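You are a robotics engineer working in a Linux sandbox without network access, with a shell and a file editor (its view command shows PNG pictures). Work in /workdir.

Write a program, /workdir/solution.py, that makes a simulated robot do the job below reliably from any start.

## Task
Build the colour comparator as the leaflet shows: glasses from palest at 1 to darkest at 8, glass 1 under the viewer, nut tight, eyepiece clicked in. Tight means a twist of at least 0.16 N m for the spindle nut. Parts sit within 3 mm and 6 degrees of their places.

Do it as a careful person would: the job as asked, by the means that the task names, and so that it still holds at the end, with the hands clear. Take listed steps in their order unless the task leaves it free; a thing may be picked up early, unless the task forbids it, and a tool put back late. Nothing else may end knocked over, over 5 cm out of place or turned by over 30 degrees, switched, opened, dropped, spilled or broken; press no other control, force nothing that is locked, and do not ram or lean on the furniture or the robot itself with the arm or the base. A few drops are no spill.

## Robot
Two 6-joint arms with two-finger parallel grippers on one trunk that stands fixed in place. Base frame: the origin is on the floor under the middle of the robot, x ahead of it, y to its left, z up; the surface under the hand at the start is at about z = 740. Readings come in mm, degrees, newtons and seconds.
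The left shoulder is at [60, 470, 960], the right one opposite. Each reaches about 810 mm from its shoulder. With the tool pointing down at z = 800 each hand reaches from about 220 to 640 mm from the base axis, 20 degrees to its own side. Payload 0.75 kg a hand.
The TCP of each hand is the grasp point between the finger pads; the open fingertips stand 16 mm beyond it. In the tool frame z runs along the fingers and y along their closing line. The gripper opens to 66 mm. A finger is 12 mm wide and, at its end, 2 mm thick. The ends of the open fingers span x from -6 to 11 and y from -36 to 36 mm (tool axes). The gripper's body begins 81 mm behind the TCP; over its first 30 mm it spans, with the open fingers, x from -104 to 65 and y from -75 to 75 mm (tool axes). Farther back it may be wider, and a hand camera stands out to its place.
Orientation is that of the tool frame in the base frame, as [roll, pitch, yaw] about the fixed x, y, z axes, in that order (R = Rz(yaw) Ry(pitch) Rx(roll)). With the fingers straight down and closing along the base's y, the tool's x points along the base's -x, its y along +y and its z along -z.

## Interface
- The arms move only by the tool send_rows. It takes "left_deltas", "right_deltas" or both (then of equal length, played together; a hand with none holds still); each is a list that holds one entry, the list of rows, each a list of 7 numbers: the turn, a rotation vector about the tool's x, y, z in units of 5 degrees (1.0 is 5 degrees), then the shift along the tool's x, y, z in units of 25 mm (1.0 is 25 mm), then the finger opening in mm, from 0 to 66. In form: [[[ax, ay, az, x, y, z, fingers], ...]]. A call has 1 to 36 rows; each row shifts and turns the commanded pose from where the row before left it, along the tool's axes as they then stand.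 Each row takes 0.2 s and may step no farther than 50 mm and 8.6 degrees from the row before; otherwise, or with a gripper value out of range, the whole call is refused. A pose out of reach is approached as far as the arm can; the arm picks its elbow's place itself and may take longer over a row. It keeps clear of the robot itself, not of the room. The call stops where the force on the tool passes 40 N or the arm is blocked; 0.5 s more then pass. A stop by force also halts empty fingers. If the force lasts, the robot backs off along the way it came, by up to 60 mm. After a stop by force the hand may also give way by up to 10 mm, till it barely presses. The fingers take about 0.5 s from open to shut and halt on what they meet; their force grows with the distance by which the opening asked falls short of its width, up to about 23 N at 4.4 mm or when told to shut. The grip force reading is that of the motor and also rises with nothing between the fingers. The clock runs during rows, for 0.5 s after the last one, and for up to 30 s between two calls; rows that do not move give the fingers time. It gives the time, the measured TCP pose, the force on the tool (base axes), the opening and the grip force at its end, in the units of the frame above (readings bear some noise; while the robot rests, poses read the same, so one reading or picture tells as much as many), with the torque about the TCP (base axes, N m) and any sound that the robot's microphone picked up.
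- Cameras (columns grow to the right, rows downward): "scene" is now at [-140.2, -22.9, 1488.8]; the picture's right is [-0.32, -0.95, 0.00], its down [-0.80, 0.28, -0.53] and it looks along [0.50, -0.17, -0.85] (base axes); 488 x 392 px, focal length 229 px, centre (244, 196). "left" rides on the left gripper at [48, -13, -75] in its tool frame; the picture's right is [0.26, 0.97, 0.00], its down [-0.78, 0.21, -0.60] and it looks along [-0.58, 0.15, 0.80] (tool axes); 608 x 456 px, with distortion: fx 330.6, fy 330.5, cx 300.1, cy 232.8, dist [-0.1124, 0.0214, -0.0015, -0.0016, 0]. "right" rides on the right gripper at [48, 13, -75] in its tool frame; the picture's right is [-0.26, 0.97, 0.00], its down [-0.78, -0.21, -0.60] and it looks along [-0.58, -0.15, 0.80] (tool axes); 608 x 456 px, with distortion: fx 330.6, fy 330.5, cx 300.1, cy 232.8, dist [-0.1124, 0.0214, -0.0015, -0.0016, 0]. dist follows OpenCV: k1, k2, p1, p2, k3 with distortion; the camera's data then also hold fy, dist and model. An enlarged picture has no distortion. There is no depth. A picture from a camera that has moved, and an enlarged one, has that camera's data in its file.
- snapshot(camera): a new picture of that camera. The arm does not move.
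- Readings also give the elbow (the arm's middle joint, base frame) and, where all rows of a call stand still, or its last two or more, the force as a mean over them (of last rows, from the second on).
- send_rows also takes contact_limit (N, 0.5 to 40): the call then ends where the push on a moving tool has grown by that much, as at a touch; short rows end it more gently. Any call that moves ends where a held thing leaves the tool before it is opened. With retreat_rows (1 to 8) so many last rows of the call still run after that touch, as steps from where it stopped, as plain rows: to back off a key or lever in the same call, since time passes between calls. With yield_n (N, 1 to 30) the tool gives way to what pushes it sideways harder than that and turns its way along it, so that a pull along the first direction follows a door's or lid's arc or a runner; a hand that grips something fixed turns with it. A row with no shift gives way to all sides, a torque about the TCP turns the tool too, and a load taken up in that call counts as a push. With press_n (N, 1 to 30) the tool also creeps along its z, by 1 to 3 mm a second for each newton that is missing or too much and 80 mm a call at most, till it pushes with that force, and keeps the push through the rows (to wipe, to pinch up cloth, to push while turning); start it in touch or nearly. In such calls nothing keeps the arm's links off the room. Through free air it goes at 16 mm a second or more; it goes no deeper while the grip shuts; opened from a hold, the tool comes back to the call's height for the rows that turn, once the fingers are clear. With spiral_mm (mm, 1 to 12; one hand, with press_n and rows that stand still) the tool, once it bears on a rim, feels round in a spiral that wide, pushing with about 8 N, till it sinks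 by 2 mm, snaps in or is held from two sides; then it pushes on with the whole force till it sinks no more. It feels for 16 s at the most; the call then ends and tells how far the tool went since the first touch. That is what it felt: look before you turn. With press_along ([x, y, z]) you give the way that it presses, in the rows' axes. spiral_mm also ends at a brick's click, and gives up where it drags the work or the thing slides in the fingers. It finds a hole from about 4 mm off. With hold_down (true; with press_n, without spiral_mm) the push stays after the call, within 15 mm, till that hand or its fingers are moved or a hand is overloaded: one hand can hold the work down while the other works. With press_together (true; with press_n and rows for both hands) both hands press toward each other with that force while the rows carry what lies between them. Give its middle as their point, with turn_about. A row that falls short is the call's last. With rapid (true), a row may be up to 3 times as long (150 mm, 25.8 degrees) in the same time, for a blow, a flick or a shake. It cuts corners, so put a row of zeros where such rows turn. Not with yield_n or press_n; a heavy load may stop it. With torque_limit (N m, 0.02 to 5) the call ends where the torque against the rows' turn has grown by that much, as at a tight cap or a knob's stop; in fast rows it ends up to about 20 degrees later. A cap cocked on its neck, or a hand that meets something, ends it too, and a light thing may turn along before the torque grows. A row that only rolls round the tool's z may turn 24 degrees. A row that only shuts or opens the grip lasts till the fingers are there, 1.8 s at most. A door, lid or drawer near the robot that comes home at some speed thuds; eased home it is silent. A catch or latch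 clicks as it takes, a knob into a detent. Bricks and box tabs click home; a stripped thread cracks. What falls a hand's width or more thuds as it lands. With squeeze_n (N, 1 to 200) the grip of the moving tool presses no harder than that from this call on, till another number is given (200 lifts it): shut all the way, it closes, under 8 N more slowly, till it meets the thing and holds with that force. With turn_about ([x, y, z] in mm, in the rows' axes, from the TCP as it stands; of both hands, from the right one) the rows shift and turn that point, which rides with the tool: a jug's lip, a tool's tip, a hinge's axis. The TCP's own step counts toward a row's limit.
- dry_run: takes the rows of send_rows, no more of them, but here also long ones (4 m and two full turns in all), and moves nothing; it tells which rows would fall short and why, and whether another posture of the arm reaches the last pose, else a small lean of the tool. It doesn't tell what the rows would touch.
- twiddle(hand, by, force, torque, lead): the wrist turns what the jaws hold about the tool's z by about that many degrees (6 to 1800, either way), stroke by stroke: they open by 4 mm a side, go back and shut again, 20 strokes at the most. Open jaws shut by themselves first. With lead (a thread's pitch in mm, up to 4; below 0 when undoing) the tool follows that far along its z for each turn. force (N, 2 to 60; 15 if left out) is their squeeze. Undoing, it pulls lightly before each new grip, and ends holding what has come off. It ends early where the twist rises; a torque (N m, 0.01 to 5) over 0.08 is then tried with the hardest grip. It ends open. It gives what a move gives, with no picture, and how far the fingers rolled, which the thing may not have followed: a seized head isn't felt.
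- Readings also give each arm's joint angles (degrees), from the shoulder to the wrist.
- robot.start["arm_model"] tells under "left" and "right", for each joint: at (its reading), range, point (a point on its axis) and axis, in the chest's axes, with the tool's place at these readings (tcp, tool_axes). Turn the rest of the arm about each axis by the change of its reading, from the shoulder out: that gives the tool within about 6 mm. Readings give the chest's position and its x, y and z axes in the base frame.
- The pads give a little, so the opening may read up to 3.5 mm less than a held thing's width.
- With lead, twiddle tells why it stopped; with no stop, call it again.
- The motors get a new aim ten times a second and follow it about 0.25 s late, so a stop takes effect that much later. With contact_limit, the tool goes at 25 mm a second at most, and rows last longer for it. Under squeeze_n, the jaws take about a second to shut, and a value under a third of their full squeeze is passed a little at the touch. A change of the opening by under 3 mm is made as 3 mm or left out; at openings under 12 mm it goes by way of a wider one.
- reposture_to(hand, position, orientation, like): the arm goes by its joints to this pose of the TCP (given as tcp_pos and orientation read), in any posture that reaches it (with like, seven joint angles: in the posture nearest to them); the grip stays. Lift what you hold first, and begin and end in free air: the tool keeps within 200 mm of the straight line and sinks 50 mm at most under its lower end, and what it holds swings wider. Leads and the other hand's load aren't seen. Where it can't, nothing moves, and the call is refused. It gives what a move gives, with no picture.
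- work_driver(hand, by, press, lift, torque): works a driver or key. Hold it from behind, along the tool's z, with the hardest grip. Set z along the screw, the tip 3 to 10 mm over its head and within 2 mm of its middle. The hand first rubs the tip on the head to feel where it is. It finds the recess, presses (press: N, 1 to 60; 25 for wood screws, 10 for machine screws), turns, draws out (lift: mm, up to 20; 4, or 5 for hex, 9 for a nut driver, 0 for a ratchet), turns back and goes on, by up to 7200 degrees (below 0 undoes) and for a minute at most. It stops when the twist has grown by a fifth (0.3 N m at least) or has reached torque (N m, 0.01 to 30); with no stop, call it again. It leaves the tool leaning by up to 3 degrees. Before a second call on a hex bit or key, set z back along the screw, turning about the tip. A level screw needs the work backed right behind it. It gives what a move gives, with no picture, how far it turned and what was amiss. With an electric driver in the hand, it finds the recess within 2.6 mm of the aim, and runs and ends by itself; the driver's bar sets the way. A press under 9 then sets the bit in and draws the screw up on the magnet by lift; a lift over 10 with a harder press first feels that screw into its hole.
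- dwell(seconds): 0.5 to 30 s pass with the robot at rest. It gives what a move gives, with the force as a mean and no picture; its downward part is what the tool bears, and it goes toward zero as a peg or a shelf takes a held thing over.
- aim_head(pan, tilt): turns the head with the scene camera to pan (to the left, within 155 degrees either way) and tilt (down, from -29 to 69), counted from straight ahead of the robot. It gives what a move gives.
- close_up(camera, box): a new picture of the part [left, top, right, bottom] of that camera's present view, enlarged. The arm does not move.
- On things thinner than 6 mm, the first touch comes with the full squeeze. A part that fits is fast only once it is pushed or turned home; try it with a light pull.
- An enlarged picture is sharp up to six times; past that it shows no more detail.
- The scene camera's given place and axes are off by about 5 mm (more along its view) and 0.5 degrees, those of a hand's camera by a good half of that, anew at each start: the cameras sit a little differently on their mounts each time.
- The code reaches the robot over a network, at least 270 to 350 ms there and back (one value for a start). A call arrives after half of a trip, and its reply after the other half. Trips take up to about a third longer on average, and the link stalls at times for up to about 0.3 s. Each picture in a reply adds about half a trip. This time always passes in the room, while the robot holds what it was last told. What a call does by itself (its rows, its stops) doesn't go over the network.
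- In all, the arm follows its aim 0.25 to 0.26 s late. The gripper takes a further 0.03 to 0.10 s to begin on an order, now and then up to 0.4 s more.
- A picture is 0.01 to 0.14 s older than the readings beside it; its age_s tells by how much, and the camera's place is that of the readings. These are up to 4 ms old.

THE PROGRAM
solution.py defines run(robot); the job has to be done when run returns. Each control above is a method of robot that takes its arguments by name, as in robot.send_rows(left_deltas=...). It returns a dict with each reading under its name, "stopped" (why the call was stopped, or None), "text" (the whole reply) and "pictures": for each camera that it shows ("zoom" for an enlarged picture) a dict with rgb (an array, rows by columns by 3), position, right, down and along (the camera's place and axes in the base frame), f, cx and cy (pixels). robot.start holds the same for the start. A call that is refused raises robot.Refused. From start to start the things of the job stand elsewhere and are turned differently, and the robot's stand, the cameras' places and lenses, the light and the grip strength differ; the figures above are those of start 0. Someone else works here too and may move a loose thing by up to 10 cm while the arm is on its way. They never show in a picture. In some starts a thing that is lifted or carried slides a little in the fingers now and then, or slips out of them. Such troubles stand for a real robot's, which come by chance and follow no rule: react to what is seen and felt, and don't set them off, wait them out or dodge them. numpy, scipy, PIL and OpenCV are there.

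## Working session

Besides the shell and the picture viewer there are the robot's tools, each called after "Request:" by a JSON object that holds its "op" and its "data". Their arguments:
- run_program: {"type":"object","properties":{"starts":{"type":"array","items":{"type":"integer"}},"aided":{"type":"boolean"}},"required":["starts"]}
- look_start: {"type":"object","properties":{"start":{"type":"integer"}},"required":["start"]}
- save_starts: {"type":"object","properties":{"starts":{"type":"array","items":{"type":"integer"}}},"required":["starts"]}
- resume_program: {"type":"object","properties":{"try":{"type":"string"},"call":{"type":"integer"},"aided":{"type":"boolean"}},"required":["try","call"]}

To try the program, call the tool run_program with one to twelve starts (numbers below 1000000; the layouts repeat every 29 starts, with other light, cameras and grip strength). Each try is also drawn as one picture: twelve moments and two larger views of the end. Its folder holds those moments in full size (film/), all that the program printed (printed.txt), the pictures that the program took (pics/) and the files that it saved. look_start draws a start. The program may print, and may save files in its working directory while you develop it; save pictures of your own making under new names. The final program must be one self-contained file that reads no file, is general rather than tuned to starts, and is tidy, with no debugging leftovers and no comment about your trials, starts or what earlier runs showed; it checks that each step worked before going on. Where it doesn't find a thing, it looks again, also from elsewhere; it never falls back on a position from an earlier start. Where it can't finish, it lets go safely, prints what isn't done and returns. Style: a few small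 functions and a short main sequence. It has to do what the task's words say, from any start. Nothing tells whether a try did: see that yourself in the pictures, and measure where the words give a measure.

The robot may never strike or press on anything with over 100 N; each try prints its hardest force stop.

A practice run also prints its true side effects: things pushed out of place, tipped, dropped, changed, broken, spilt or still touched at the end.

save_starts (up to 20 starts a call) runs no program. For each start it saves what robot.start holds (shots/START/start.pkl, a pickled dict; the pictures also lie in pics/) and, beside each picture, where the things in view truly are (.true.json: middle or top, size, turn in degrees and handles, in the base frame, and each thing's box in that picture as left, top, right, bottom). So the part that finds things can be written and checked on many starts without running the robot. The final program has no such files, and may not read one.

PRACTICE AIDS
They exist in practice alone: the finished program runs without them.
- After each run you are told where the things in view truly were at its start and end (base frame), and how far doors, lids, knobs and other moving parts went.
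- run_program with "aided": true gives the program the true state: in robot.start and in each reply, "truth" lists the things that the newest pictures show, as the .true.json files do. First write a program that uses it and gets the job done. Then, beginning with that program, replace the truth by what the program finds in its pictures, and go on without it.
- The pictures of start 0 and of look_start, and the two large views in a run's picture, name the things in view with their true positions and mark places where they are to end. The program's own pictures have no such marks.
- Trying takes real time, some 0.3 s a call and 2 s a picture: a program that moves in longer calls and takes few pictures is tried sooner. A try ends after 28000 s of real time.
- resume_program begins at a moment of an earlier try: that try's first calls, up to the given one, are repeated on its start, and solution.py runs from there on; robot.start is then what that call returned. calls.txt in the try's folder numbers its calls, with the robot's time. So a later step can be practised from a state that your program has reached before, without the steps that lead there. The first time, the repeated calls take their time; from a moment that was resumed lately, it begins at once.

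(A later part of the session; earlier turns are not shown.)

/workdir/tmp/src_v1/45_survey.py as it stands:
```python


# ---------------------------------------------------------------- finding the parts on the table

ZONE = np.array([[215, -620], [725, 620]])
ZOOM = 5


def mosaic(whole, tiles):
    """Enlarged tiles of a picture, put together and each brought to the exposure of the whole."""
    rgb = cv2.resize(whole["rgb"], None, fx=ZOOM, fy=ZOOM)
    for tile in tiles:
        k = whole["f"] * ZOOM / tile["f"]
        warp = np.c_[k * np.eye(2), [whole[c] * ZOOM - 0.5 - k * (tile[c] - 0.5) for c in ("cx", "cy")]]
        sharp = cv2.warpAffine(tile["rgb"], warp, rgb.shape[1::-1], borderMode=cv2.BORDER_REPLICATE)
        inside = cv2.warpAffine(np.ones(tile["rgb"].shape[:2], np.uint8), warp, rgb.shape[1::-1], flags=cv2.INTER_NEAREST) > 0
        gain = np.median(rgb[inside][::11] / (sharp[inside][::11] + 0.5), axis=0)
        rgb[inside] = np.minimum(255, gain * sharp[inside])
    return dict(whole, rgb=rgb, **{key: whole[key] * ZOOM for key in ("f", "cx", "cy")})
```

```bash
cd /workdir && cat src/30_view.py src/40_eye.py src/45_survey.py
```

```text
# ---------------------------------------------------------------- fitting shapes to pictures

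FOUND = 0.52  # the share of a part's outline that has to lie on edges


def camera_pose(picture):
    axes = np.array([picture["right"], picture["down"], picture["along"]]).T
    return pose(Rotation.from_matrix(axes).as_matrix(), picture["position"])


class View:
    """An undistorted picture, the pose of its camera and the bodies that may hide things in it."""

    def __init__(self, picture, camera, screens=()):
        self.rgb, self.f = picture["rgb"], picture["f"]
        self.centre = np.array([picture["cx"], picture["cy"]]) - 0.5
        self.size = np.array(self.rgb.shape[1::-1])
        self.camera, self.screens = camera, list(screens)
        self.tone = cv2.GaussianBlur(np.sqrt(self.rgb.astype(np.float32) + 4), (0, 0), 0.8)
        self.fields = {}

    def pixels(self, points):
        local = apply(inverse(self.camera), points)
        return self.f * local[..., :2] / np.maximum(local[..., 2:], 1) + self.centre

    def on_plane(self, pixels, z):
        rays = np.c_[(np.atleast_2d(pixels) - self.centre) / self.f, np.ones(len(np.atleast_2d(pixels)))]
        rays, eye = rays @ self.camera[:3, :3].T, self.camera[:3, 3]
        return eye + rays * (z - eye[2]) / rays[:, 2:]

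    def scale(self, T):
        """Pixels to the millimetre at that place."""
        return self.f / max(20, apply(inverse(self.camera), T[:3, 3])[2])

    def shows(self, points):
        pixels = self.pixels(points)
        seen = np.all((pixels > 3) & (pixels < self.size - 4), axis=1)
        for solid, T in self.screens:
            back = inverse(T)
            if seen.any():
                seen[seen] = ~solid.hides(apply(back, points[seen]), apply(back, self.camera[:3, 3]), 0.7)
        return seen

    def outline(self, shape, T):
        """The part's edge points that should show: their places, pixels and normals in the picture."""
        points, ways = shape.outline(apply(inverse(T), self.camera[:3, 3]))
        points, ways = apply(T, points), ways @ T[:3, :3].T
        seen = self.shows(points)
        points, ways = points[seen], ways[seen]
        pixels = self.pixels(points)
        along = unit(self.pixels(points + 0.01 * ways) - pixels)
        return points, pixels, along[:, ::-1] * [1, -1]

    def field(self, shrink):
        """Each pixel's edge direction as a doubled angle, of length 1 at any clear edge."""
        if shrink not in self.fields:
            small = cv2.resize(self.tone, None, fx=1 / shrink, fy=1 / shrink, interpolation=cv2.INTER_AREA)
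            dx, dy = (cv2.Sobel(small, -1, i, 1 - i) / 8 for i in (1, 0))
            xx, yy, xy = (cv2.GaussianBlur((a * b).sum(2), (0, 0), 0.8) for a, b in ((dx, dx), (dy, dy), (dx, dy)))
            self.fields[shrink] = np.dstack([xx - yy, 2 * xy]) / (xx + yy + 0.06)[..., None]
        return self.fields[shrink]

    def search(self, shape, starts, reach, step, keep=3):
        """The scores and poses, shifted level by up to reach from one of the starts, whose outlines match best."""
        line = np.arange(-(reach // step), reach // step + 1) * step
        shifts = np.array([(x, y, 0) for x in line for y in line if np.hypot(x, y) <= reach + 1e-6])
        shrink = max(1, round(step * self.scale(starts[0]) / 1.5))
        field, found = self.field(shrink), []
        for T in starts:
            points, _, normals = self.outline(shape, T)
            if len(points) < 12:
                continue
            some = np.linspace(0, len(points) - 1, min(len(points), 130)).astype(int)
            doubled = np.c_[normals[some, 0] ** 2 - normals[some, 1] ** 2, 2 * normals[some].prod(1)]
            spots = ((self.pixels(points[some] + shifts[:, None]) + 0.5) / shrink - 0.5).astype(np.float32)
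            scores = np.einsum("knc,nc->k", cv2.remap(field, spots, None, cv2.INTER_LINEAR), doubled) / len(some)
            for _ in range(keep):
                best = scores.argmax()
                found.append((scores[best], at(*shifts[best]) @ T))
                scores[norm(shifts - shifts[best], axis=1) < 2.1 * step] = -1
        return sorted(found, key=lambda item: -item[0])[:keep]

    def edges(self, pixels, normals, reach):
        """How far along each normal the likeliest edge lies, and whether there is one."""
        steps = np.arange(-reach - 2, reach + 2.01, 0.5)
        spots = pixels[:, None] + steps[:, None] * normals[:, None]
        aside = normals[:, None, ::-1] * [1, -1]
        profile = sum(cv2.remap(self.tone, (spots + k * aside).astype(np.float32), None, cv2.INTER_CUBIC,
                                borderMode=cv2.BORDER_REPLICATE) for k in (-1.5, 0, 1.5)) / 3
        slope = norm(profile[:, 2:] - profile[:, :-2], axis=2)
        before, here, after = slope[:, :-2], slope[:, 1:-1], slope[:, 2:]
        steps = steps[2:-2]
        peaks = (here >= before) & (here > after) & (here > 0.09) & (here > 0.12 * here.max(1, keepdims=True))
        worth = peaks * np.sqrt(here) * np.exp(-0.5 * (steps / (0.6 * reach)) ** 2)
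        best = np.arange(len(pixels)), worth.argmax(1)
        bend = np.minimum(before[best] - 2 * here[best] + after[best], -1e-6)
        return steps[best[1]] + 0.25 * (before[best] - after[best]) / bend, worth.max(1) > 0

    def refine(self, shape, T, expected, spread, reach):
        """Pulls the outline onto the picture's edges; spread is the covariance about the expected pose.

        Gives the pose, the share of the outline that lies on edges, and the picture's information matrix."""
        stiffness, scale = np.linalg.inv(spread), self.scale(T)
        finest = max(1.5, 0.3 * scale)
        share, information = 0, np.zeros((6, 6))
        for span in np.geomspace(max(reach * scale, finest), finest, 5).tolist() + [finest]:
            points, pixels, normals = self.outline(shape, T)
            if len(points) < 12:
                return T, 0, np.zeros((6, 6))
            offsets, found = self.edges(pixels, normals, span)
            pull = np.stack([np.sum((self.pixels(points + 0.01 * axis) - pixels) * normals, 1) * 100
                             for axis in np.eye(3)], 1)
            J = np.c_[pull, np.radians(np.cross(points - T[:3, 3], pull))]
            step, drift = np.zeros(6), gap(expected, T)
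            for _ in range(5):
                weights = found / (1 + ((offsets - J @ step) / (0.3 * span)) ** 2) / (0.5 * span + 0.5) ** 2
                information = (J.T * weights) @ J
                step = np.linalg.solve(information + stiffness, (J.T * weights) @ offsets + stiffness @ drift)
            T, share = nudged(T, step), np.mean(found & (np.abs(offsets - J @ step) < 0.55 * finest))
        return T, share, information

    def fit(self, shape, expected, spread):
        """Searches round the expected pose, as far as the spread allows; gives what refine() gives for the best match."""
        deviation = np.sqrt(np.diag(spread))
        reach = 1.5 + 3 * deviation[:2].max()
        step = np.clip(reach / 7, 0.8, 3)
        blur = deviation[2:] * np.r_[0.5, np.radians(norm(shape.points, axis=1).mean()) * np.array([0.7, 0.7, 1.5])]
        draws = np.random.default_rng(0).multivariate_normal(np.zeros(6), spread, min(80, int(np.prod(1 + 2 * blur / step))))
        starts = [expected] + [nudged(expected, draw * [0, 0, 1, 1, 1, 1]) for draw in draws[1:]]
        tries = [self.refine(shape, T, expected, spread, 1.5 * step)
                 for _, T in self.search(shape, starts, reach, step, 3 + len(starts) // 12)]

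        def merit(found):
            change = gap(found[0], expected)
            return found[1] - 0.01 * change @ np.linalg.solve(spread, change)

        return max(tries, key=merit, default=(expected, 0, np.zeros((6, 6))))

    def colour(self, points):
        """The median colour at those of the points that show, or None."""
        pixels = self.pixels(points[self.shows(points)]).round().astype(int)
        return np.median(self.rgb[pixels[:, 1], pixels[:, 0]], axis=0) if len(pixels) > 3 else None



# ---------------------------------------------------------------- the hands' cameras

def variances(*deviations):
    return np.diag(np.square(np.hstack(deviations), dtype=float))


class Eye:
    """A hand's camera, with a Kalman filter over the joints' errors, the camera's mount and the part last seen."""

    def __init__(self, robot, arm):
        self.robot, self.arm = robot, arm
        self.lens = robot.start["pictures"][arm.side]
        self.mount = self.given_mount = inverse(arm.hand) @ camera_pose(self.lens)
        self.restart()

    def restart(self):
        """Forgets all; of the joints' errors it is only known that they shift the fingertips little."""
        arm = self.arm
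        arm.offsets, self.mount, self.target, self.joints = np.zeros(6), self.given_mount, None, arm.joints
        usual = backward(arm.shoulder, pose(DOWN, [400, 0.4 * arm.shoulder[1], 880]))
        shift = slopes(lambda q: forward(arm.shoulder, q), usual)[:3] / 5
        self.spread = variances(np.ones(6), [3.5] * 3, [0.35] * 3, np.ones(6))
        self.spread[:6, :6] = np.linalg.inv(np.linalg.inv(variances(1.5, 1.5, 1.5, 3, 2, 3.5)) + shift.T @ shift)

    def box_round(self, points):
        """The part of the picture that holds these points."""
        local = apply(inverse(self.arm.hand @ self.mount), points)
        rays = np.clip(local[:, :2] / np.maximum(local[:, 2:], 10), -1.2, 1.2)
        rays *= 1 + self.lens["dist"][0] * np.sum(rays ** 2, axis=1, keepdims=True)
        size = np.array(self.lens["rgb"].shape[1::-1])
        pixels = np.clip(self.lens["f"] * rays + [self.lens["cx"], self.lens["cy"]], 0, size)
        half = size / 2 * np.clip(((np.ptp(pixels, axis=0) + 50) / size).max(), 0.2, 1)
        middle = np.clip((pixels.min(0) + pixels.max(0)) / 2, half, size - half)
        return np.r_[middle - half, middle + half].round().astype(int).tolist()

    def view(self, points):
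        """A close-up of these points."""
        arm = self.arm
        picture = self.robot.close_up(camera=arm.side, box=self.box_round(points))["pictures"]["zoom"]
        arm.joints = backward(arm.shoulder, camera_pose(picture) @ inverse(self.given_mount))
        return View(picture, arm.hand @ self.mount)

    def find_fingertips(self):
        """Learns from the open fingers how the camera sits on the hand."""
        shape = fingertip_shape(self.arm.width)
        view = self.view(apply(self.arm.hand, 1.4 * shape.points))
        view.camera = self.mount
        T, share, information = view.fit(shape, np.eye(4), self.spread[6:12, 6:12])
        if share > 0.75:
            self.mount = inverse(T) @ self.mount
            self.spread[6:12, 6:12] = np.linalg.inv(np.linalg.inv(self.spread[6:12, 6:12]) + information)
            self.spread[6:9, 6:9] += variances([0.3] * 3)
        return share > 0.75

    def attend(self, part, doubt):
        """Takes the part as the filter's target, whose pose is known with the covariance doubt."""
        self.target = part
        self.spread[12:], self.spread[:, 12:] = 0, 0
        self.spread[12:, 12:] = doubt

    def observe(self, view):
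        """Fits the target in the view and, if enough of its outline is found, corrects the filter."""
        arm, part = self.arm, self.target
        self.spread[:6, :6] += variances(np.abs(arm.joints - self.joints) * [0.002, 0.005, 0.005, 0.003, 0.003, 0.001])
        self.joints = arm.joints

        def seeming(change):
            camera = forward(arm.shoulder, arm.joints + arm.offsets + change[:6]) @ nudged(np.eye(4), change[6:12])
            return view.camera @ inverse(camera @ self.mount) @ nudged(part.pose, change[12:])

        H = slopes(seeming, np.zeros(18))
        ray = (part.pose - view.camera)[:3, 3] * (0.002 + 0.1 / part.span)
        spread = H @ self.spread @ H.T + variances([0.2] * 3, [0.1 + 10 / part.span] * 3)
        spread[:3, :3] += np.outer(ray, ray)
        T, share, information = view.fit(part.shape, part.pose, spread)
        if share < FOUND:
            return False
        gain = self.spread @ H.T @ np.linalg.inv(spread)
        change = gain @ gap(T, part.pose)
        self.spread -= gain @ (spread - np.linalg.inv(np.linalg.inv(spread) + information)) @ gain.T
        arm.offsets = arm.offsets + change[:6]
        self.mount = nudged(np.eye(4), change[6:12]) @ self.mount
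        part.pose = nudged(part.pose, change[12:])
        view.camera = arm.hand @ self.mount
        return True


# ---------------------------------------------------------------- finding the parts on the table

ZOOM, PITCH = 5, 2.5
ZONE = np.stack(np.meshgrid(np.arange(225, 730, PITCH), np.arange(-625, 626, PITCH), TABLE, indexing="ij"), -1)[:, :, 0]

# By part, in the order of search: its colour as a multiple of the table's, and the height and size of that patch.
LOOKS = {"base": ((1.71, 1.35, 1.01), 34, 45), "wheel": ((1.2, 1.01, 0.88), 6, 30), "viewer": ((0.6, 0.89, 0.78), 24, 20),
         "cell": ((1.08, 0.63, 0.38), 30, 11), "shield": ((0.33, 0.29, 0.27), 35, 16), "cover": ((0.72, 0.66, 0.61), 10, 8),
         "eyepiece": ((0.43, 0.37, 0.32), 25, 9), "nut": ((1.57, 1.04, 0.33), 13, 8), "filter": ((0.45, 0.56, 1.04), 11, 8),
         "white": ((1.98, 1.64, 1.38), 12, 4), "cream": ((1.95, 1.51, 0.9), 12, 4), "yellow": ((1.91, 1.38, 0.26), 12, 4),
         "gold": ((1.57, 0.92, 0.28), 12, 4), "orange": ((1.71, 0.55, 0.29), 12, 4), "red": ((1.23, 0.34, 0.3), 12, 4),
         "brown": ((0.68, 0.38, 0.31), 12, 4), "black": ((0.42, 0.35, 0.31), 12, 4)}


def mosaic(whole, tiles):
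    """Enlarged tiles of a picture, put together and each brought to the exposure of the whole."""
    rgb = cv2.resize(whole["rgb"], None, fx=ZOOM, fy=ZOOM)
    for tile in tiles:
        k = whole["f"] * ZOOM / tile["f"]
        warp = np.c_[k * np.eye(2), [whole[c] * ZOOM - 0.5 - k * (tile[c] - 0.5) for c in ("cx", "cy")]]
        sharp = cv2.warpAffine(tile["rgb"], warp, rgb.shape[1::-1], borderMode=cv2.BORDER_REPLICATE)
        inside = cv2.warpAffine(np.ones(tile["rgb"].shape[:2], np.uint8), warp, rgb.shape[1::-1], flags=cv2.INTER_NEAREST) > 0
        gain = np.median(rgb[inside][::11] / (sharp[inside][::11] + 0.5), axis=0)
        rgb[inside] = np.minimum(255, gain * sharp[inside])
    return dict(whole, rgb=rgb, **{key: whole[key] * ZOOM for key in ("f", "cx", "cy")})


def overview(robot):
    """A sharp picture of the whole table from the head."""
    whole = robot.snapshot(camera="scene")["pictures"]["scene"]
    size = np.array(whole["rgb"].shape[1::-1])
    tile, pixels = size // ZOOM, View(whole, camera_pose(whole)).pixels(ZONE[::10, ::10] + [0, 0, 20]).reshape(-1, 2)
    low, high = (pixels.min(0) - 4).clip(0, size), (pixels.max(0) + 4).clip(0, size)
    starts = [np.linspace(a, b - side, 1 + int((b - a) / side)).round() for a, b, side in zip(low, high, tile)]
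    boxes = [np.r_[corner, corner + tile].astype(int).tolist() for corner in itertools.product(*starts)]
    return mosaic(whole, [robot.close_up(camera="scene", box=box)["pictures"]["zoom"] for box in boxes])


class Survey:
    """A view of the table, in which loose parts are sought by their colours and then told by their edges."""

    def __init__(self, view, bodies):
        self.view, self.free = view, np.ones(view.rgb.shape[:2], np.float32)
        self.rule_out(bodies)
        spots = view.pixels(ZONE[::3, ::3]).astype(np.float32)
        self.table = np.median(cv2.remap(view.rgb, spots, None, 0)[cv2.remap(self.free, spots, None, 0) > 0], axis=0)
        self.free[self.off_table()] = 0

    def off_table(self):
        """What lies round the table, and the wide things that reach over it from the picture's border."""
        tint = np.log((cv2.resize(self.view.rgb, None, fx=0.25, fy=0.25, interpolation=cv2.INTER_AREA) + 10.0) / (self.table + 10))
        foreign = ((tint.std(2) > 0.075) | (tint.mean(2) < -0.35)).astype(np.uint8)
        foreign = cv2.morphologyEx(foreign, cv2.MORPH_CLOSE, np.ones((3, 3)))
        kernel = np.ones((int(25 * self.view.scale(at(*self.view.on_plane(self.view.size / 2, TABLE)[0]))) | 1,) * 2)
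        labels = cv2.connectedComponents(cv2.erode(foreign, kernel))[1]
        outer = np.isin(labels, np.r_[labels[[0, -1]].ravel(), labels[:, [0, -1]].ravel()]) & (labels > 0)
        top = max(cv2.findContours(1 - foreign, cv2.RETR_EXTERNAL, cv2.CHAIN_APPROX_SIMPLE)[0], key=cv2.contourArea)
        outer = cv2.dilate(outer.astype(np.uint8), kernel) | cv2.fillConvexPoly(np.ones_like(foreign), cv2.convexHull(top), 0)
        return cv2.resize(outer, self.view.size.tolist()) > 0

    def rule_out(self, bodies):
        self.view.screens += bodies
        for solid, T in bodies:
            pixels = self.view.pixels(apply(T, solid.corners)).clip(-9999, 9999).round().astype(np.int32)
            cv2.fillConvexPoly(self.free, cv2.convexHull(pixels), 0)

    def hunches(self, name, height):
        """The places on the table where a patch of the part's colour shows at that height, and how clearly."""
        colour, _, size = LOOKS[name]
        spots = self.view.pixels(ZONE + [0, 0, height]).astype(np.float32)
        misfit = np.log((cv2.remap(self.view.rgb, spots, None, cv2.INTER_LINEAR) / self.table + 0.3) / np.add(colour, 0.3))
        like = np.exp(-misfit.mean(2) ** 2 / 0.08 - misfit.var(2) / 0.004) * cv2.remap(self.free, spots, None, 0)
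        like = cv2.GaussianBlur(like, (0, 0), 0.7 * size / PITCH) - 0.6 * cv2.blur(like, (int(8 * size / PITCH),) * 2)
        for _ in range(12):
            best = np.unravel_index(like.argmax(), like.shape)
            if like[best] > 0.15:
                yield like[best], ZONE[best]
            cv2.circle(like, np.array(best[::-1]).tolist(), int((12 + 2 * size) / PITCH), 0, -1)

    def match(self, part, stances):
        """The merit and the pose of the best fit of the part in one of these stances, also turned end for end."""
        _, height, size = LOOKS[part.name]
        step, patches, rough = 1.2 + size / 15, [apply(T, [0, 0, height]) for T in stances], []
        for clarity, spot in self.hunches(part.name, patches[0][2] - TABLE):
            starts = [at(*(spot - patch)[:2]) @ T for T, patch in zip(stances, patches)]
            rough += [(score + 0.3 * clarity, clarity, T) for score, T in self.view.search(part.shape, starts, 8 + size, step, 2)]
        found = [(0, None)]
        for _, clarity, T in sorted(rough, key=lambda item: -item[0])[:3]:
            middle = at(*apply(T, [0, 0, part.height / 2]))
            for twin in [T, middle @ at(yaw=180) @ inverse(middle) @ T][:len(stances)]:
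                fit, share, _ = self.view.refine(part.shape, twin, twin, variances(8, 8, 0.2, 0.3, 0.3, 10), 2 * step)
                sharpness = sum(score for score, _ in self.view.search(part.shape, [fit], 0, 1, 1))
                found.append(((share + sharpness + 0.5 * clarity) / 2.5, fit))
                log("      ", part.name, "%.2f %.2f %.2f" % (share, sharpness, clarity), fit[:3, 3], round(tilt_of(fit)), round(yaw_of(fit)))
        return max(found, key=lambda item: item[0])

    def find(self, part):
        """The part's pose, upright or lying, or None."""
        yaws = {"base": range(0, 360, 6), "viewer": range(0, 360, 8), "wheel": range(0, 45, 5)}.get(part.name, [0])
        merit, T = self.match(part, [part.resting(yaw) for yaw in yaws])
        if part.span < 25 and merit < 0.72:
            rival, lying = self.match(part, [part.resting(yaw, 88) for yaw in range(0, 360, 15)])
            merit, T = (rival, lying) if rival > merit + 0.03 else (merit, T)
        log("   find", part.name, round(merit, 2))
        return T if merit > FOUND else None

    def place(self, parts):
        """Gives their poses to those of the parts that are found; gives the others."""
        missing = []
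        for part in sorted(parts, key=lambda part: list(LOOKS).index(part.name)):
            T = self.find(part)
            if T is None:
                missing.append(part)
            else:
                part.pose = T
                self.rule_out(part.bodies())
        return missing


def disturbed(before, after, parts):
    """Whether the place of any of these parts looks different in two views from the same camera pose."""
    change = np.log(after.tone / before.tone)
    change = np.abs(change - np.median(change, axis=(0, 1))).max(2)
    spots = [after.pixels(apply(part.pose, part.shape.points))[None].astype(np.float32) for part in parts]
    log("  glance", [(part.name, round(float(x), 3)) for part, pixels in zip(parts, spots) if (x := np.percentile(cv2.remap(change, pixels, None, 0), 75)) > 0.025])
    return any(np.percentile(cv2.remap(change, pixels, None, 0), 75) > 0.05 for pixels in spots)


def tabbed_cup(view, wheel):
    """The number of the cup, from 0, beside which the green tab shows, or None."""
    patch = list(itertools.product(range(15, 23), range(-4, 5), [0]))
    spots = view.pixels([apply(wheel @ cup, patch) for cup in CUPS]).astype(np.float32)
    red, green, blue = np.moveaxis(cv2.remap(view.rgb, spots, None, 0).astype(float), -1, 0)
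    counts = np.sum(green > 1.15 * np.maximum(red, blue) + 5, axis=1)
    log("  tab", counts)
    return counts.argmax() if counts.max() > 4 + 3 * np.sort(counts)[-2] else None
```

```bash
cd /workdir && cat src/50_plan.py src/60_worker.py
```

```text
# ---------------------------------------------------------------- room to move

def surface(corners, spacing):
    """Points over the sides and ends of a body whose corners come in the order of itertools.product."""
    box = np.array(corners, float).reshape(2, 2, 2, 3)
    counts = [2 + int(norm(np.diff(box, axis=axis), axis=-1).max() / spacing) for axis in range(3)]
    shares = np.array(list(itertools.product(*(np.linspace(0, 1, count) for count in counts))))
    shares = shares[np.any((shares == 0) | (shares == 1), axis=1)]
    u, v, w = (np.c_[1 - share, share] for share in shares.T)
    return np.einsum("ni,nj,nk,ijkc->nc", u, v, w, box)


@functools.cache
def hand_points(opening):
    """Points on the fingers, the gripper's body, its cameras and the wrist, in the tool frame."""
    fingers = [surface(solid.corners, 7) for solid in finger_solids(opening)]
    boxes = [((-25, 30), (-23 - opening / 2, 23 + opening / 2), (-81, -60)), ((-22, 22), (-75, 75), (-115, -81)),
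             ((38, 65), (-25, 25), (-97, -72)), ((-104, -40), (-22, 22), (-150, -103)), ((-45, 45), (-45, 45), (-245, -115))]
    return np.vstack(fingers + [surface(list(itertools.product(*box)), 12) for box in boxes])


class Relief:
    """How high bodies stand over each spot of the table, when they are widened by a margin."""

    def __init__(self, bodies, margin, least=0):
        self.tops = np.full((700, 1400), TABLE, np.float32)
        for corners in sorted((apply(T, solid.corners) for solid, T in bodies), key=lambda body: body[:, 2].max()):
            cv2.fillConvexPoly(self.tops, cv2.convexHull(np.stack(self.cells(corners)[::-1], 1)), corners[:, 2].max())
        self.tops = cv2.dilate(self.tops, cv2.getStructuringElement(cv2.MORPH_ELLIPSE, (2 * margin + 1,) * 2)).clip(TABLE + least)

    def cells(self, points):
        return tuple(np.clip(points[:, :2].round() + [-150, 700], 0, np.array(self.tops.shape) - 1).astype(np.int32).T)

    def clearance(self, points):
        return (points[:, 2] - self.tops[self.cells(points)]).min()


def bodies_of(parts, *but):
    return [body for part in parts.values() if part.pose is not None and part not in but for body in part.bodies()]


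Grasp = collections.namedtuple("Grasp", "worker lean flip")
LEANS = (0, 12, -12, 24, -24, 36, -36, 48, -48, 60, -60, 90, -90)
RELAY = 4  # the cost of putting a part down on the way


def grasp_of(part, lean, flip=0):
    """The hand's pose in the part's frame, leaning about the fingers' closing line; what is turned is held on the wrist's axis."""
    rise = 3 * np.cos(np.radians(lean)) + 5 * abs(np.sin(np.radians(lean)))
    aside = 0 if part.name in ("wheel", "nut") else 2.8
    return at(z=part.grip + rise, yaw=flip) @ pose(turn_by([0, -lean, 0]) @ DOWN) @ at(-aside, 0, -13)


def grasps_of(part, workers, seating=False):
    """The ways to hold the part, or only those in which it can be put on its seat."""
    leans = [lean for lean in LEANS if not seating or (lean == 0 if part.name == "nut" else -48 <= lean <= 24)]
    return [Grasp(*choice) for choice in itertools.product(workers, leans, (0, 180) if part.name == "viewer" else (0,))]


def headroom(part):
    """How far above its grasp the hand waits to look at the part."""
    return min(part.height - part.grip, 20) + 26


def opening_for(part):
    return min(66, round(2 * part.radius + 11))


def effort(arm, hands, rise):
    """The cost of hand poses that are reached from that far above."""
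    return np.maximum(arm.strain(hands), arm.strain(at(z=rise) @ hands)) + 6 * (1 + hands[..., 2, 2])


class Room:
    """The table as the hand meets it while it deals with one part; the reserved bodies' places are to be left free."""

    def __init__(self, part, bodies, reserved=()):
        self.part, self.points, self.taken = part, hand_points(opening_for(part)), [*bodies, *reserved]
        self.tight, self.roomy = Relief(bodies, 3), Relief(bodies, 10)

    def best_hand(self, arm, place, grasp, slack=0):
        """The cost and the pose of the handiest of the grasps, turned about its axis, of the part at this place."""
        hands = place @ self.part.spins @ grasp
        hands = hands[(np.abs(hands[:, 2, 1]) < 0.25) & (hands[:, 2, 2] < -0.4)]
        costs, best = effort(arm, hands, headroom(self.part)) if len(hands) else [], (np.inf, None)
        for k in np.argsort(costs):
            if costs[k] >= best[0]:
                break
            points = apply(hands[k], self.points) + [0, 0, slack]
            if arm.off_body(points) and self.tight.clearance(points) > 1:
                cost = costs[k] + 2 * (self.roomy.clearance(points) < 1) + max(0, points[:, 0].max() - 640) / 8
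                best = min(best, (cost, hands[k]), key=lambda option: option[0])
        return best

    def options(self, place, grasps, slack=0):
        """The cost and the hand's pose for each of the grasps that will do at this place."""
        found = {grasp: self.best_hand(grasp.worker.arm, place, grasp_of(self.part, *grasp[1:]), slack) for grasp in grasps}
        return {grasp: (cost + 1.5 * self.part.tries[grasp], hand) for grasp, (cost, hand) in found.items() if cost < np.inf}

    def picks(self, workers):
        return self.options(self.part.pose, grasps_of(self.part, workers), 5 * self.part.mounted)

    def free_places(self):
        """Poses in which the part can rest on the table clear of all else, the nearest first."""
        part, relief = self.part, Relief(self.taken, 10)
        reach = max(part.span, part.height / 2)
        disc = np.array([[r * np.cos(a), r * np.sin(a), TABLE] for r in np.linspace(0, reach + 14, 8) for a in np.arange(0, 6.3, 0.15)])
        spots = [at(x, y) for x in np.arange(275 + reach, 610 - reach, 35) for y in range(-455, 456, 35)]
        spots = sorted((spot for spot in spots if relief.clearance(apply(spot, disc)) > -1), key=lambda spot: norm((spot - part.pose)[:2, 3]))
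        if part.name == "viewer":
            return [spot @ part.resting(yaw) for spot in spots for yaw in range(0, 360, 60)]
        lying = [spot @ part.resting(yaw, 88) for spot in spots[:10] for yaw in range(0, 360, 45)] if tilt_of(part.pose) > 45 else []
        return [spot @ part.resting() for spot in spots] + lying


def route(room, workers, ends):
    """The first leg of the cheapest way to where ends are the costs of putting the part; with no ends, to any free place.

    Gives the grasp, the hand's pose for the pick and, unless that is the last leg, the pose in which to leave the part."""
    part, grasps = room.part, grasps_of(room.part, workers)
    picks, onward = room.picks(workers), {grasp: (cost, None) for grasp, (cost, _) in ends.items()}
    if min((picks[grasp][0] + onward[grasp][0] for grasp in picks.keys() & onward.keys()), default=np.inf) > RELAY + 1:
        stops = [(place, room.options(place, grasps)) for place in room.free_places()]
        for place, stop in stops * 2:
            rest = min((cost + onward[grasp][0] for grasp, (cost, _) in stop.items() if grasp in onward), default=np.inf) if ends else 0
            for grasp, (cost, _) in stop.items():
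                total = RELAY + norm((place - part.pose)[:2, 3]) / 200 + cost + rest
                if total < onward.get(grasp, [np.inf])[0]:
                    onward[grasp] = total, place
    grasp = min((grasp for grasp in picks if grasp in onward), key=lambda grasp: picks[grasp][0] + onward[grasp][0], default=None)
    if grasp is None:
        raise Trouble(f"neither hand can bring the {part.name}")
    log("  route", part.name, grasp.worker.arm.side, grasp[1:], "cost %.1f + %.1f" % (picks[grasp][0], onward[grasp][0]), None if onward[grasp][1] is None else (onward[grasp][1][:3, 3].round(), round(tilt_of(onward[grasp][1]))))
    return grasp, picks[grasp][1], onward[grasp][1]


def towed(base, shift):
    """The poses through which the base goes when it is pulled by its spindle; its far end trails."""
    way, step = [base.pose], np.r_[shift, 0] / 5
    for _ in range(5):
        turn = np.degrees(np.cross(-40 * way[-1][:3, 0], step)[2] / (85 ** 2 + 40 ** 2))
        way.append(at(*step) @ way[-1] @ at(-40, yaw=turn) @ at(40))
    return np.array(way)


def in_the_way(parts, way):
    """The loose parts to which the base would come too near on this way."""
    margins = np.linspace(8, 18 + 0.1 * norm((way[-1] - way[0])[:2, 3]), len(way))

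    def distances(part):
        rim = apply(part.pose, part.corners) if part.name != "viewer" else apply(part.pose, part.shape.points)
        return np.array([norm(np.maximum(np.abs(apply(inverse(T), rim)[:, :2]) - [105, 66], 0), axis=1).min() for T in way])

    near = {part: distances(part) for part in parts.values() if part.anchor and norm((part.pose - way[-1])[:2, 3]) < 330}
    return [part for part, distance in near.items() if np.any(distance < np.minimum(margins, distance[0] - 3))]


def on_base(part):
    return on_base(part.anchor) @ part.seat if part.anchor else np.eye(4)


def shut_in(parts, workers, place):
    """The loose parts near the base at which no hand will get when their turn comes, with the base at that place."""
    order, found = list(parts.values()), []
    for k, part in enumerate(order):
        if part.anchor and norm((part.pose - place)[:2, 3]) < 300:
            built = [body for other in order[:k] for body in other.bodies(place @ on_base(other))]
            if not Room(part, built + [body for other in order[k + 1:] for body in other.bodies()]).picks(workers):
                found.append(part)
    return found


def seating_costs(parts, workers, places):
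    """How hard it is for the arms to get at the seats, for each of these places of the base."""
    costs = 0
    for part in [part for part in parts.values() if part.anchor]:
        options = []
        for worker, lean, flip in grasps_of(part, workers, seating=True):
            if lean in (0, -24, 24 * (part.name == "viewer"), -48 * (part.name != "eyepiece")):
                hands = places[:, None] @ on_base(part) @ part.spins[::2] @ grasp_of(part, lean, flip)
                far = norm((part.pose[:3, 3] - worker.arm.shoulder)[:2]) > 720
                options.append(effort(worker.arm, hands, part.depth + 30).min(1) + RELAY * far)
        costs += np.min(options, axis=0) * (1 if part.name in ("nut", "viewer", "eyepiece") else 0.4)
    return costs


def best_tow(parts, workers):
    """The shift of the base, perhaps none, that makes the job easiest, and the parts that have to make way for it."""
    shifts = np.array(list(itertools.product(range(0, -181, -20), range(-160, 161, 20))))
    ways, moved = np.array([towed(parts["base"], shift) for shift in shifts]), shifts.any(1)
    costs = seating_costs(parts, workers, np.array([at(12 * far) @ way[-1] for way, far in zip(ways, moved)]))
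    costs += 4 * moved + norm(shifts, axis=1) / 50 + [3 * len(in_the_way(parts, way)) for way in ways]
    costs[[far and apply(way[-1], parts["base"].corners)[:, 0].min() < 265 for way, far in zip(ways, moved)]] = np.inf
    stuck = functools.cache(lambda part: not Room(part, bodies_of(parts, part)).picks(workers))
    best = np.inf, None, None
    for k in np.argsort(costs)[:25]:
        if costs[k] < best[0]:
            near = in_the_way(parts, ways[k])
            shut = [part for part in shut_in(parts, workers, ways[k, -1]) if part not in near]
            cost = costs[k] + 3 * len(shut) + 50 * sum(map(stuck, near + shut))
            best = min(best, (cost, shifts[k], [part for part in near + shut if not stuck(part)]), key=lambda plan: plan[0])
    if best[1] is None:
        raise Trouble("the base cannot be brought within reach")
    log("  tow", best[1], "cost %.1f, staying %.1f" % (best[0], costs[~moved][0]), [part.name for part in best[2]])
    return best[1:]


# ---------------------------------------------------------------- looking, taking and putting

VANTAGES = [(0, 35, 0), (35, 30, 70), (-35, 30, -70), (0, 15, 140), (0, 55, 20)]  # swing, lean and spin of the hand


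class Worker:
    """An arm with its camera, and the part which it holds."""

    def __init__(self, robot, side, parts):
        self.parts, self.arm = parts, Arm(robot, side)
        self.eye = Eye(robot, self.arm)
        self.home = pose(DOWN, [330, 520 * np.sign(self.arm.shoulder[1]), 1000])
        self.held, self.hold = None, None

    def fly(self, goal):
        """Goes to the goal or over it, no higher than is needed to pass over all that may lie between."""
        arm, relief = self.arm, Relief(bodies_of(self.parts, self.held), 14, least=66)
        points = hand_points(66)
        if self.held:
            points = np.vstack([points, apply(self.hold, self.held.corners)])
        way = [arm.hand] + [forward(arm.shoulder, joints) for joints in arm.line(arm.hand, goal, 15)]
        level = 24 + max(T[2, 3] - relief.clearance(apply(T, points)) for T in way)
        if level > arm.hand[2, 3] + 8:
            arm.move(at(z=level - arm.hand[2, 3]) @ arm.hand, stride=20)
        arm.move(at(z=max(0, level - goal[2, 3])) @ goal, rest=2)

    def travel(self, goal):
        self.fly(goal)
        if norm(gap(goal, self.arm.hand)[:2]) > 25:
            raise Trouble(f"the {self.arm.side} hand did not get to its place")
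        if self.arm.hand[2, 3] > goal[2, 3] + 8:
            self.arm.move(goal, stride=18)

    def park(self):
        if norm((self.home - self.arm.hand)[:3, 3]) > 50:
            self.arm.opening = 66
            self.fly(self.home)

    def face(self, point, swing, lean, spin):
        """Brings the camera to where it sees the point, as nearly in that way as the arm allows."""
        arm = self.arm
        bearing = np.degrees(np.arctan2(*(point - arm.shoulder)[1::-1]))
        hands = [at(*point, bearing + swing) @ pose(turn_by([0, -angle, 0]) @ DOWN) @ at(yaw=spin) @ at(60, 0, -170)
                 for angle in sorted(range(-10, 61, 5), key=lambda angle: abs(angle - lean))]
        hands = [hand for hand in hands if arm.strain(hand) < 2 and arm.off_body(apply(hand, hand_points(66)))]
        if hands:
            arm.opening = 66
            self.fly(hands[0])

    def view(self, *parts):
        if self.held:
            self.held.pose = self.arm.hand @ self.hold
        return self.eye.view(np.vstack([apply(part.pose, part.shape.points) for part in parts]))

    def screened(self, view, part):
        """The view, with all that may hide the part."""
        near = [body for body in bodies_of(self.parts, part) if norm((body[1] - part.pose)[:2, 3]) < 100 + 2 * part.span]
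        view.screens = near + [(solid, self.arm.hand) for solid in finger_solids(self.arm.width)]
        return view

    def calibrate(self, doubt, vantages):
        """Learns the errors of the arm and of its camera from several views of the base."""
        base = self.parts["base"]
        self.eye.restart()
        for vantage in vantages:
            self.face(apply(base.pose, [0, 0, 34]), *vantage)
            if self.eye.find_fingertips():
                break
        else:
            raise Trouble(f"the {self.arm.side} camera does not make out its fingers")
        self.eye.attend(base, doubt)
        seen = 0
        for vantage in vantages:
            self.face(apply(base.pose, [0, 0, 34]), *vantage)
            seen += self.eye.observe(self.screened(self.view(base), base))
        if seen < len(vantages) - 1:
            raise Trouble(f"the {self.arm.side} camera does not make out the base")

    def locate(self, part, view=None):
        """Measures where the part is, as this arm has to reach for it."""
        part.level()
        self.eye.attend(part, variances(4, 4, 0.8, 0.3, 0.3, 3))
        if not self.eye.observe(self.screened(view or self.view(part), part)):
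            raise Trouble(f"the {part.name} is not where it was")

    def hover(self, part, goal):
        """Goes to the hand pose that the function goal gives, which depends on where the part is."""
        self.travel(goal())
        for _ in range(3):
            if self.held and not self.regard():
                raise Trouble(f"the {self.held.name} is not in the fingers")
            self.locate(part)
            miss = gap(goal(), self.arm.hand)
            if norm(miss[:2]) < 7 and miss[2] < 7 and norm(miss[3:]) < 6:
                return
            self.arm.move(at(z=4) @ goal(), stride=15)

    def close_in(self, goal, heights, tolerance):
        """Comes down by these heights, and once more from above if the hand ends too far to the side."""
        for _ in range(3):
            self.arm.lower(goal, heights)
            if norm(gap(goal, self.arm.hand)[:2]) < tolerance:
                return
            self.arm.move(at(z=heights[0] + 12) @ goal, stride=15)
        raise Trouble(f"the {self.arm.side} hand does not settle over its place")

    def close_on(self, part, hand, guide=None):
        """Shuts the fingers on the part with the hand in that pose, as it is found by a look at the guide or the part."""
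        arm, guide, rise = self.arm, guide or part, headroom(part)
        grasp, arm.opening = inverse(guide.pose) @ hand, opening_for(part)
        self.hover(guide, lambda: at(z=rise) @ guide.pose @ grasp)
        self.close_in(guide.pose @ grasp, [rise - 8, rise - 18], 2.7)
        arm.lower(guide.pose @ grasp, [8, 3, 0.3])
        if norm(gap(guide.pose @ grasp, arm.hand)[:3]) > 5:
            raise Trouble(f"the fingers do not get down round the {part.name}")
        arm.grip(0)
        if not self.holds(part):
            raise Trouble(f"the fingers have not shut on the {part.name}")

    def holds(self, part):
        return -4.5 < self.arm.width - 2 * part.radius < 3

    def regard(self):
        """Measures how the held part sits in the fingers; tells whether it is there."""
        arm, part, pads = self.arm, self.held, at(2.8, 0, 14)
        view = self.screened(self.view(part), part)
        H = slopes(lambda step: arm.hand @ pads @ nudged(np.eye(4), step) @ inverse(pads) @ self.hold, np.zeros(6))
        T, share, _ = view.fit(part.shape, part.pose, H @ variances(1.2, 0.4, 1, 0.6, 1.5, 1.5) @ H.T)
        if share < 0.8:
            slid = view.fit(part.shape, part.pose, H @ variances(4, 0.5, 4, 1, 8, 3) @ H.T)
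            T, share = slid[:2] if slid[1] > share + 0.05 else (T, share)
        if share > FOUND:
            self.hold = inverse(arm.hand) @ T
        return share > FOUND and self.holds(part)

    def pick(self, part, hand):
        self.close_on(part, hand)
        self.held, self.hold, part.mounted = part, inverse(self.arm.hand) @ part.pose, False
        self.hold[1, 3] -= apply(self.hold, [0, 0, part.grip])[1]

    def let_go(self):
        """Lets up, opens the fingers and draws them off upward."""
        arm = self.arm
        if self.held:
            self.held.pose, self.held = arm.hand @ self.hold, None
        arm.bear(0)
        arm.grip(min(66, max(arm.opening, arm.width + 12)))
        arm.move(at(z=32) @ arm.hand, stride=15)

    def turn_for(self, room, place, slack):
        """The place, turned about its axis as suits the hand that holds the part; None if it cannot be reached."""
        hand = room.best_hand(self.arm, place, inverse(self.hold), slack)[1]
        return None if hand is None else hand @ self.hold

    def set_down(self, room, places):
        """Stands the held part on the first of these places on the table that the hand can reach."""
        place = next((T for T in (self.turn_for(room, place, 3) for place in places) if T is not None), None)
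        if place is None:
            raise Trouble(f"there is no place to put the {self.held.name} down")
        self.travel(at(z=22) @ place @ inverse(self.hold))
        self.regard()
        self.arm.lower(place @ inverse(self.hold), [12, 5, 1.5, 0])
        self.let_go()

    def sink(self, goal):
        """Pushes the held part down to the goal, and rocks it where it catches."""
        for radius in (0, 1.2, 2.2):
            if radius:
                self.arm.wiggle(radius)
            self.arm.lower(goal, [3, 0.5, -1.5] if radius == 0 else [-1.5])
            if gap(self.arm.hand, goal)[2] < 1.5:
                return
        raise Trouble(f"the {self.held.name} does not go in")

    def insert(self, room):
        """Lowers the held part on to its seat."""
        part = self.held
        place = self.turn_for(room, part.anchor.pose @ part.seat, 8)
        if place is None:
            raise Trouble(f"the {part.name} cannot be brought to its seat as it is held")
        seat = part.seated(place)

        def above(height):
            return at(z=height) @ part.anchor.pose @ seat @ inverse(self.hold)

        self.hover(part.anchor, lambda: above(part.depth + 20))
        self.close_in(above(part.depth), [12, 8, 5, 2.5], 1.8)
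        self.arm.lower(above(part.depth), [0.5])
        if part.depth > 8:
            self.sink(above(part.depth - 5.5))
        if part.depth > 12:
            self.arm.move(above(7), stride=6)
        self.sink(above(0))
        self.held, part.mounted, part.place = None, True, seat

    def measure(self, part):
        """The pose of a mounted part on its anchor, by one picture of both; from elsewhere if they do not show from here."""
        for vantage in [None, *VANTAGES[:3]]:
            if vantage:
                self.face(part.pose[:3, 3], *vantage)
            view = self.view(part, part.anchor)
            with contextlib.suppress(Trouble):
                self.locate(part.anchor, view)
                T, share, _ = self.screened(view, part).fit(part.shape, part.pose, variances(1.5, 1.5, 3, 2.5, 2.5, 3))
                if share > FOUND:
                    return inverse(part.anchor.pose) @ T
        part.place, part.mounted = part.pose, False
        raise Trouble(f"the {part.name} is not on the {part.anchor.name}")

    def check_seat(self, part):
        place = self.measure(part)
        miss = inverse(part.seat) @ place
        log("  seat", part.name, miss[:3, 3], "tilt %.1f yaw %.1f" % (tilt_of(miss), yaw_of(place)))
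        if norm(miss[:2, 3]) > 2.8 or miss[2, 3] > 2.5 or tilt_of(miss) > 5:
            part.place = place
            raise Trouble(f"the {part.name} does not sit right")
        part.place = part.seat @ at(yaw=yaw_of(miss))

    def withdraw(self):
        """Stands what the fingers hold on a free place and goes home with them open."""
        if self.held and self.holds(self.held):
            room = Room(self.held, bodies_of(self.parts, self.held))
            self.set_down(room, room.free_places())
        elif self.held or self.arm.hand[2, 3] < TABLE + 200:
            self.let_go()
        self.park()
```

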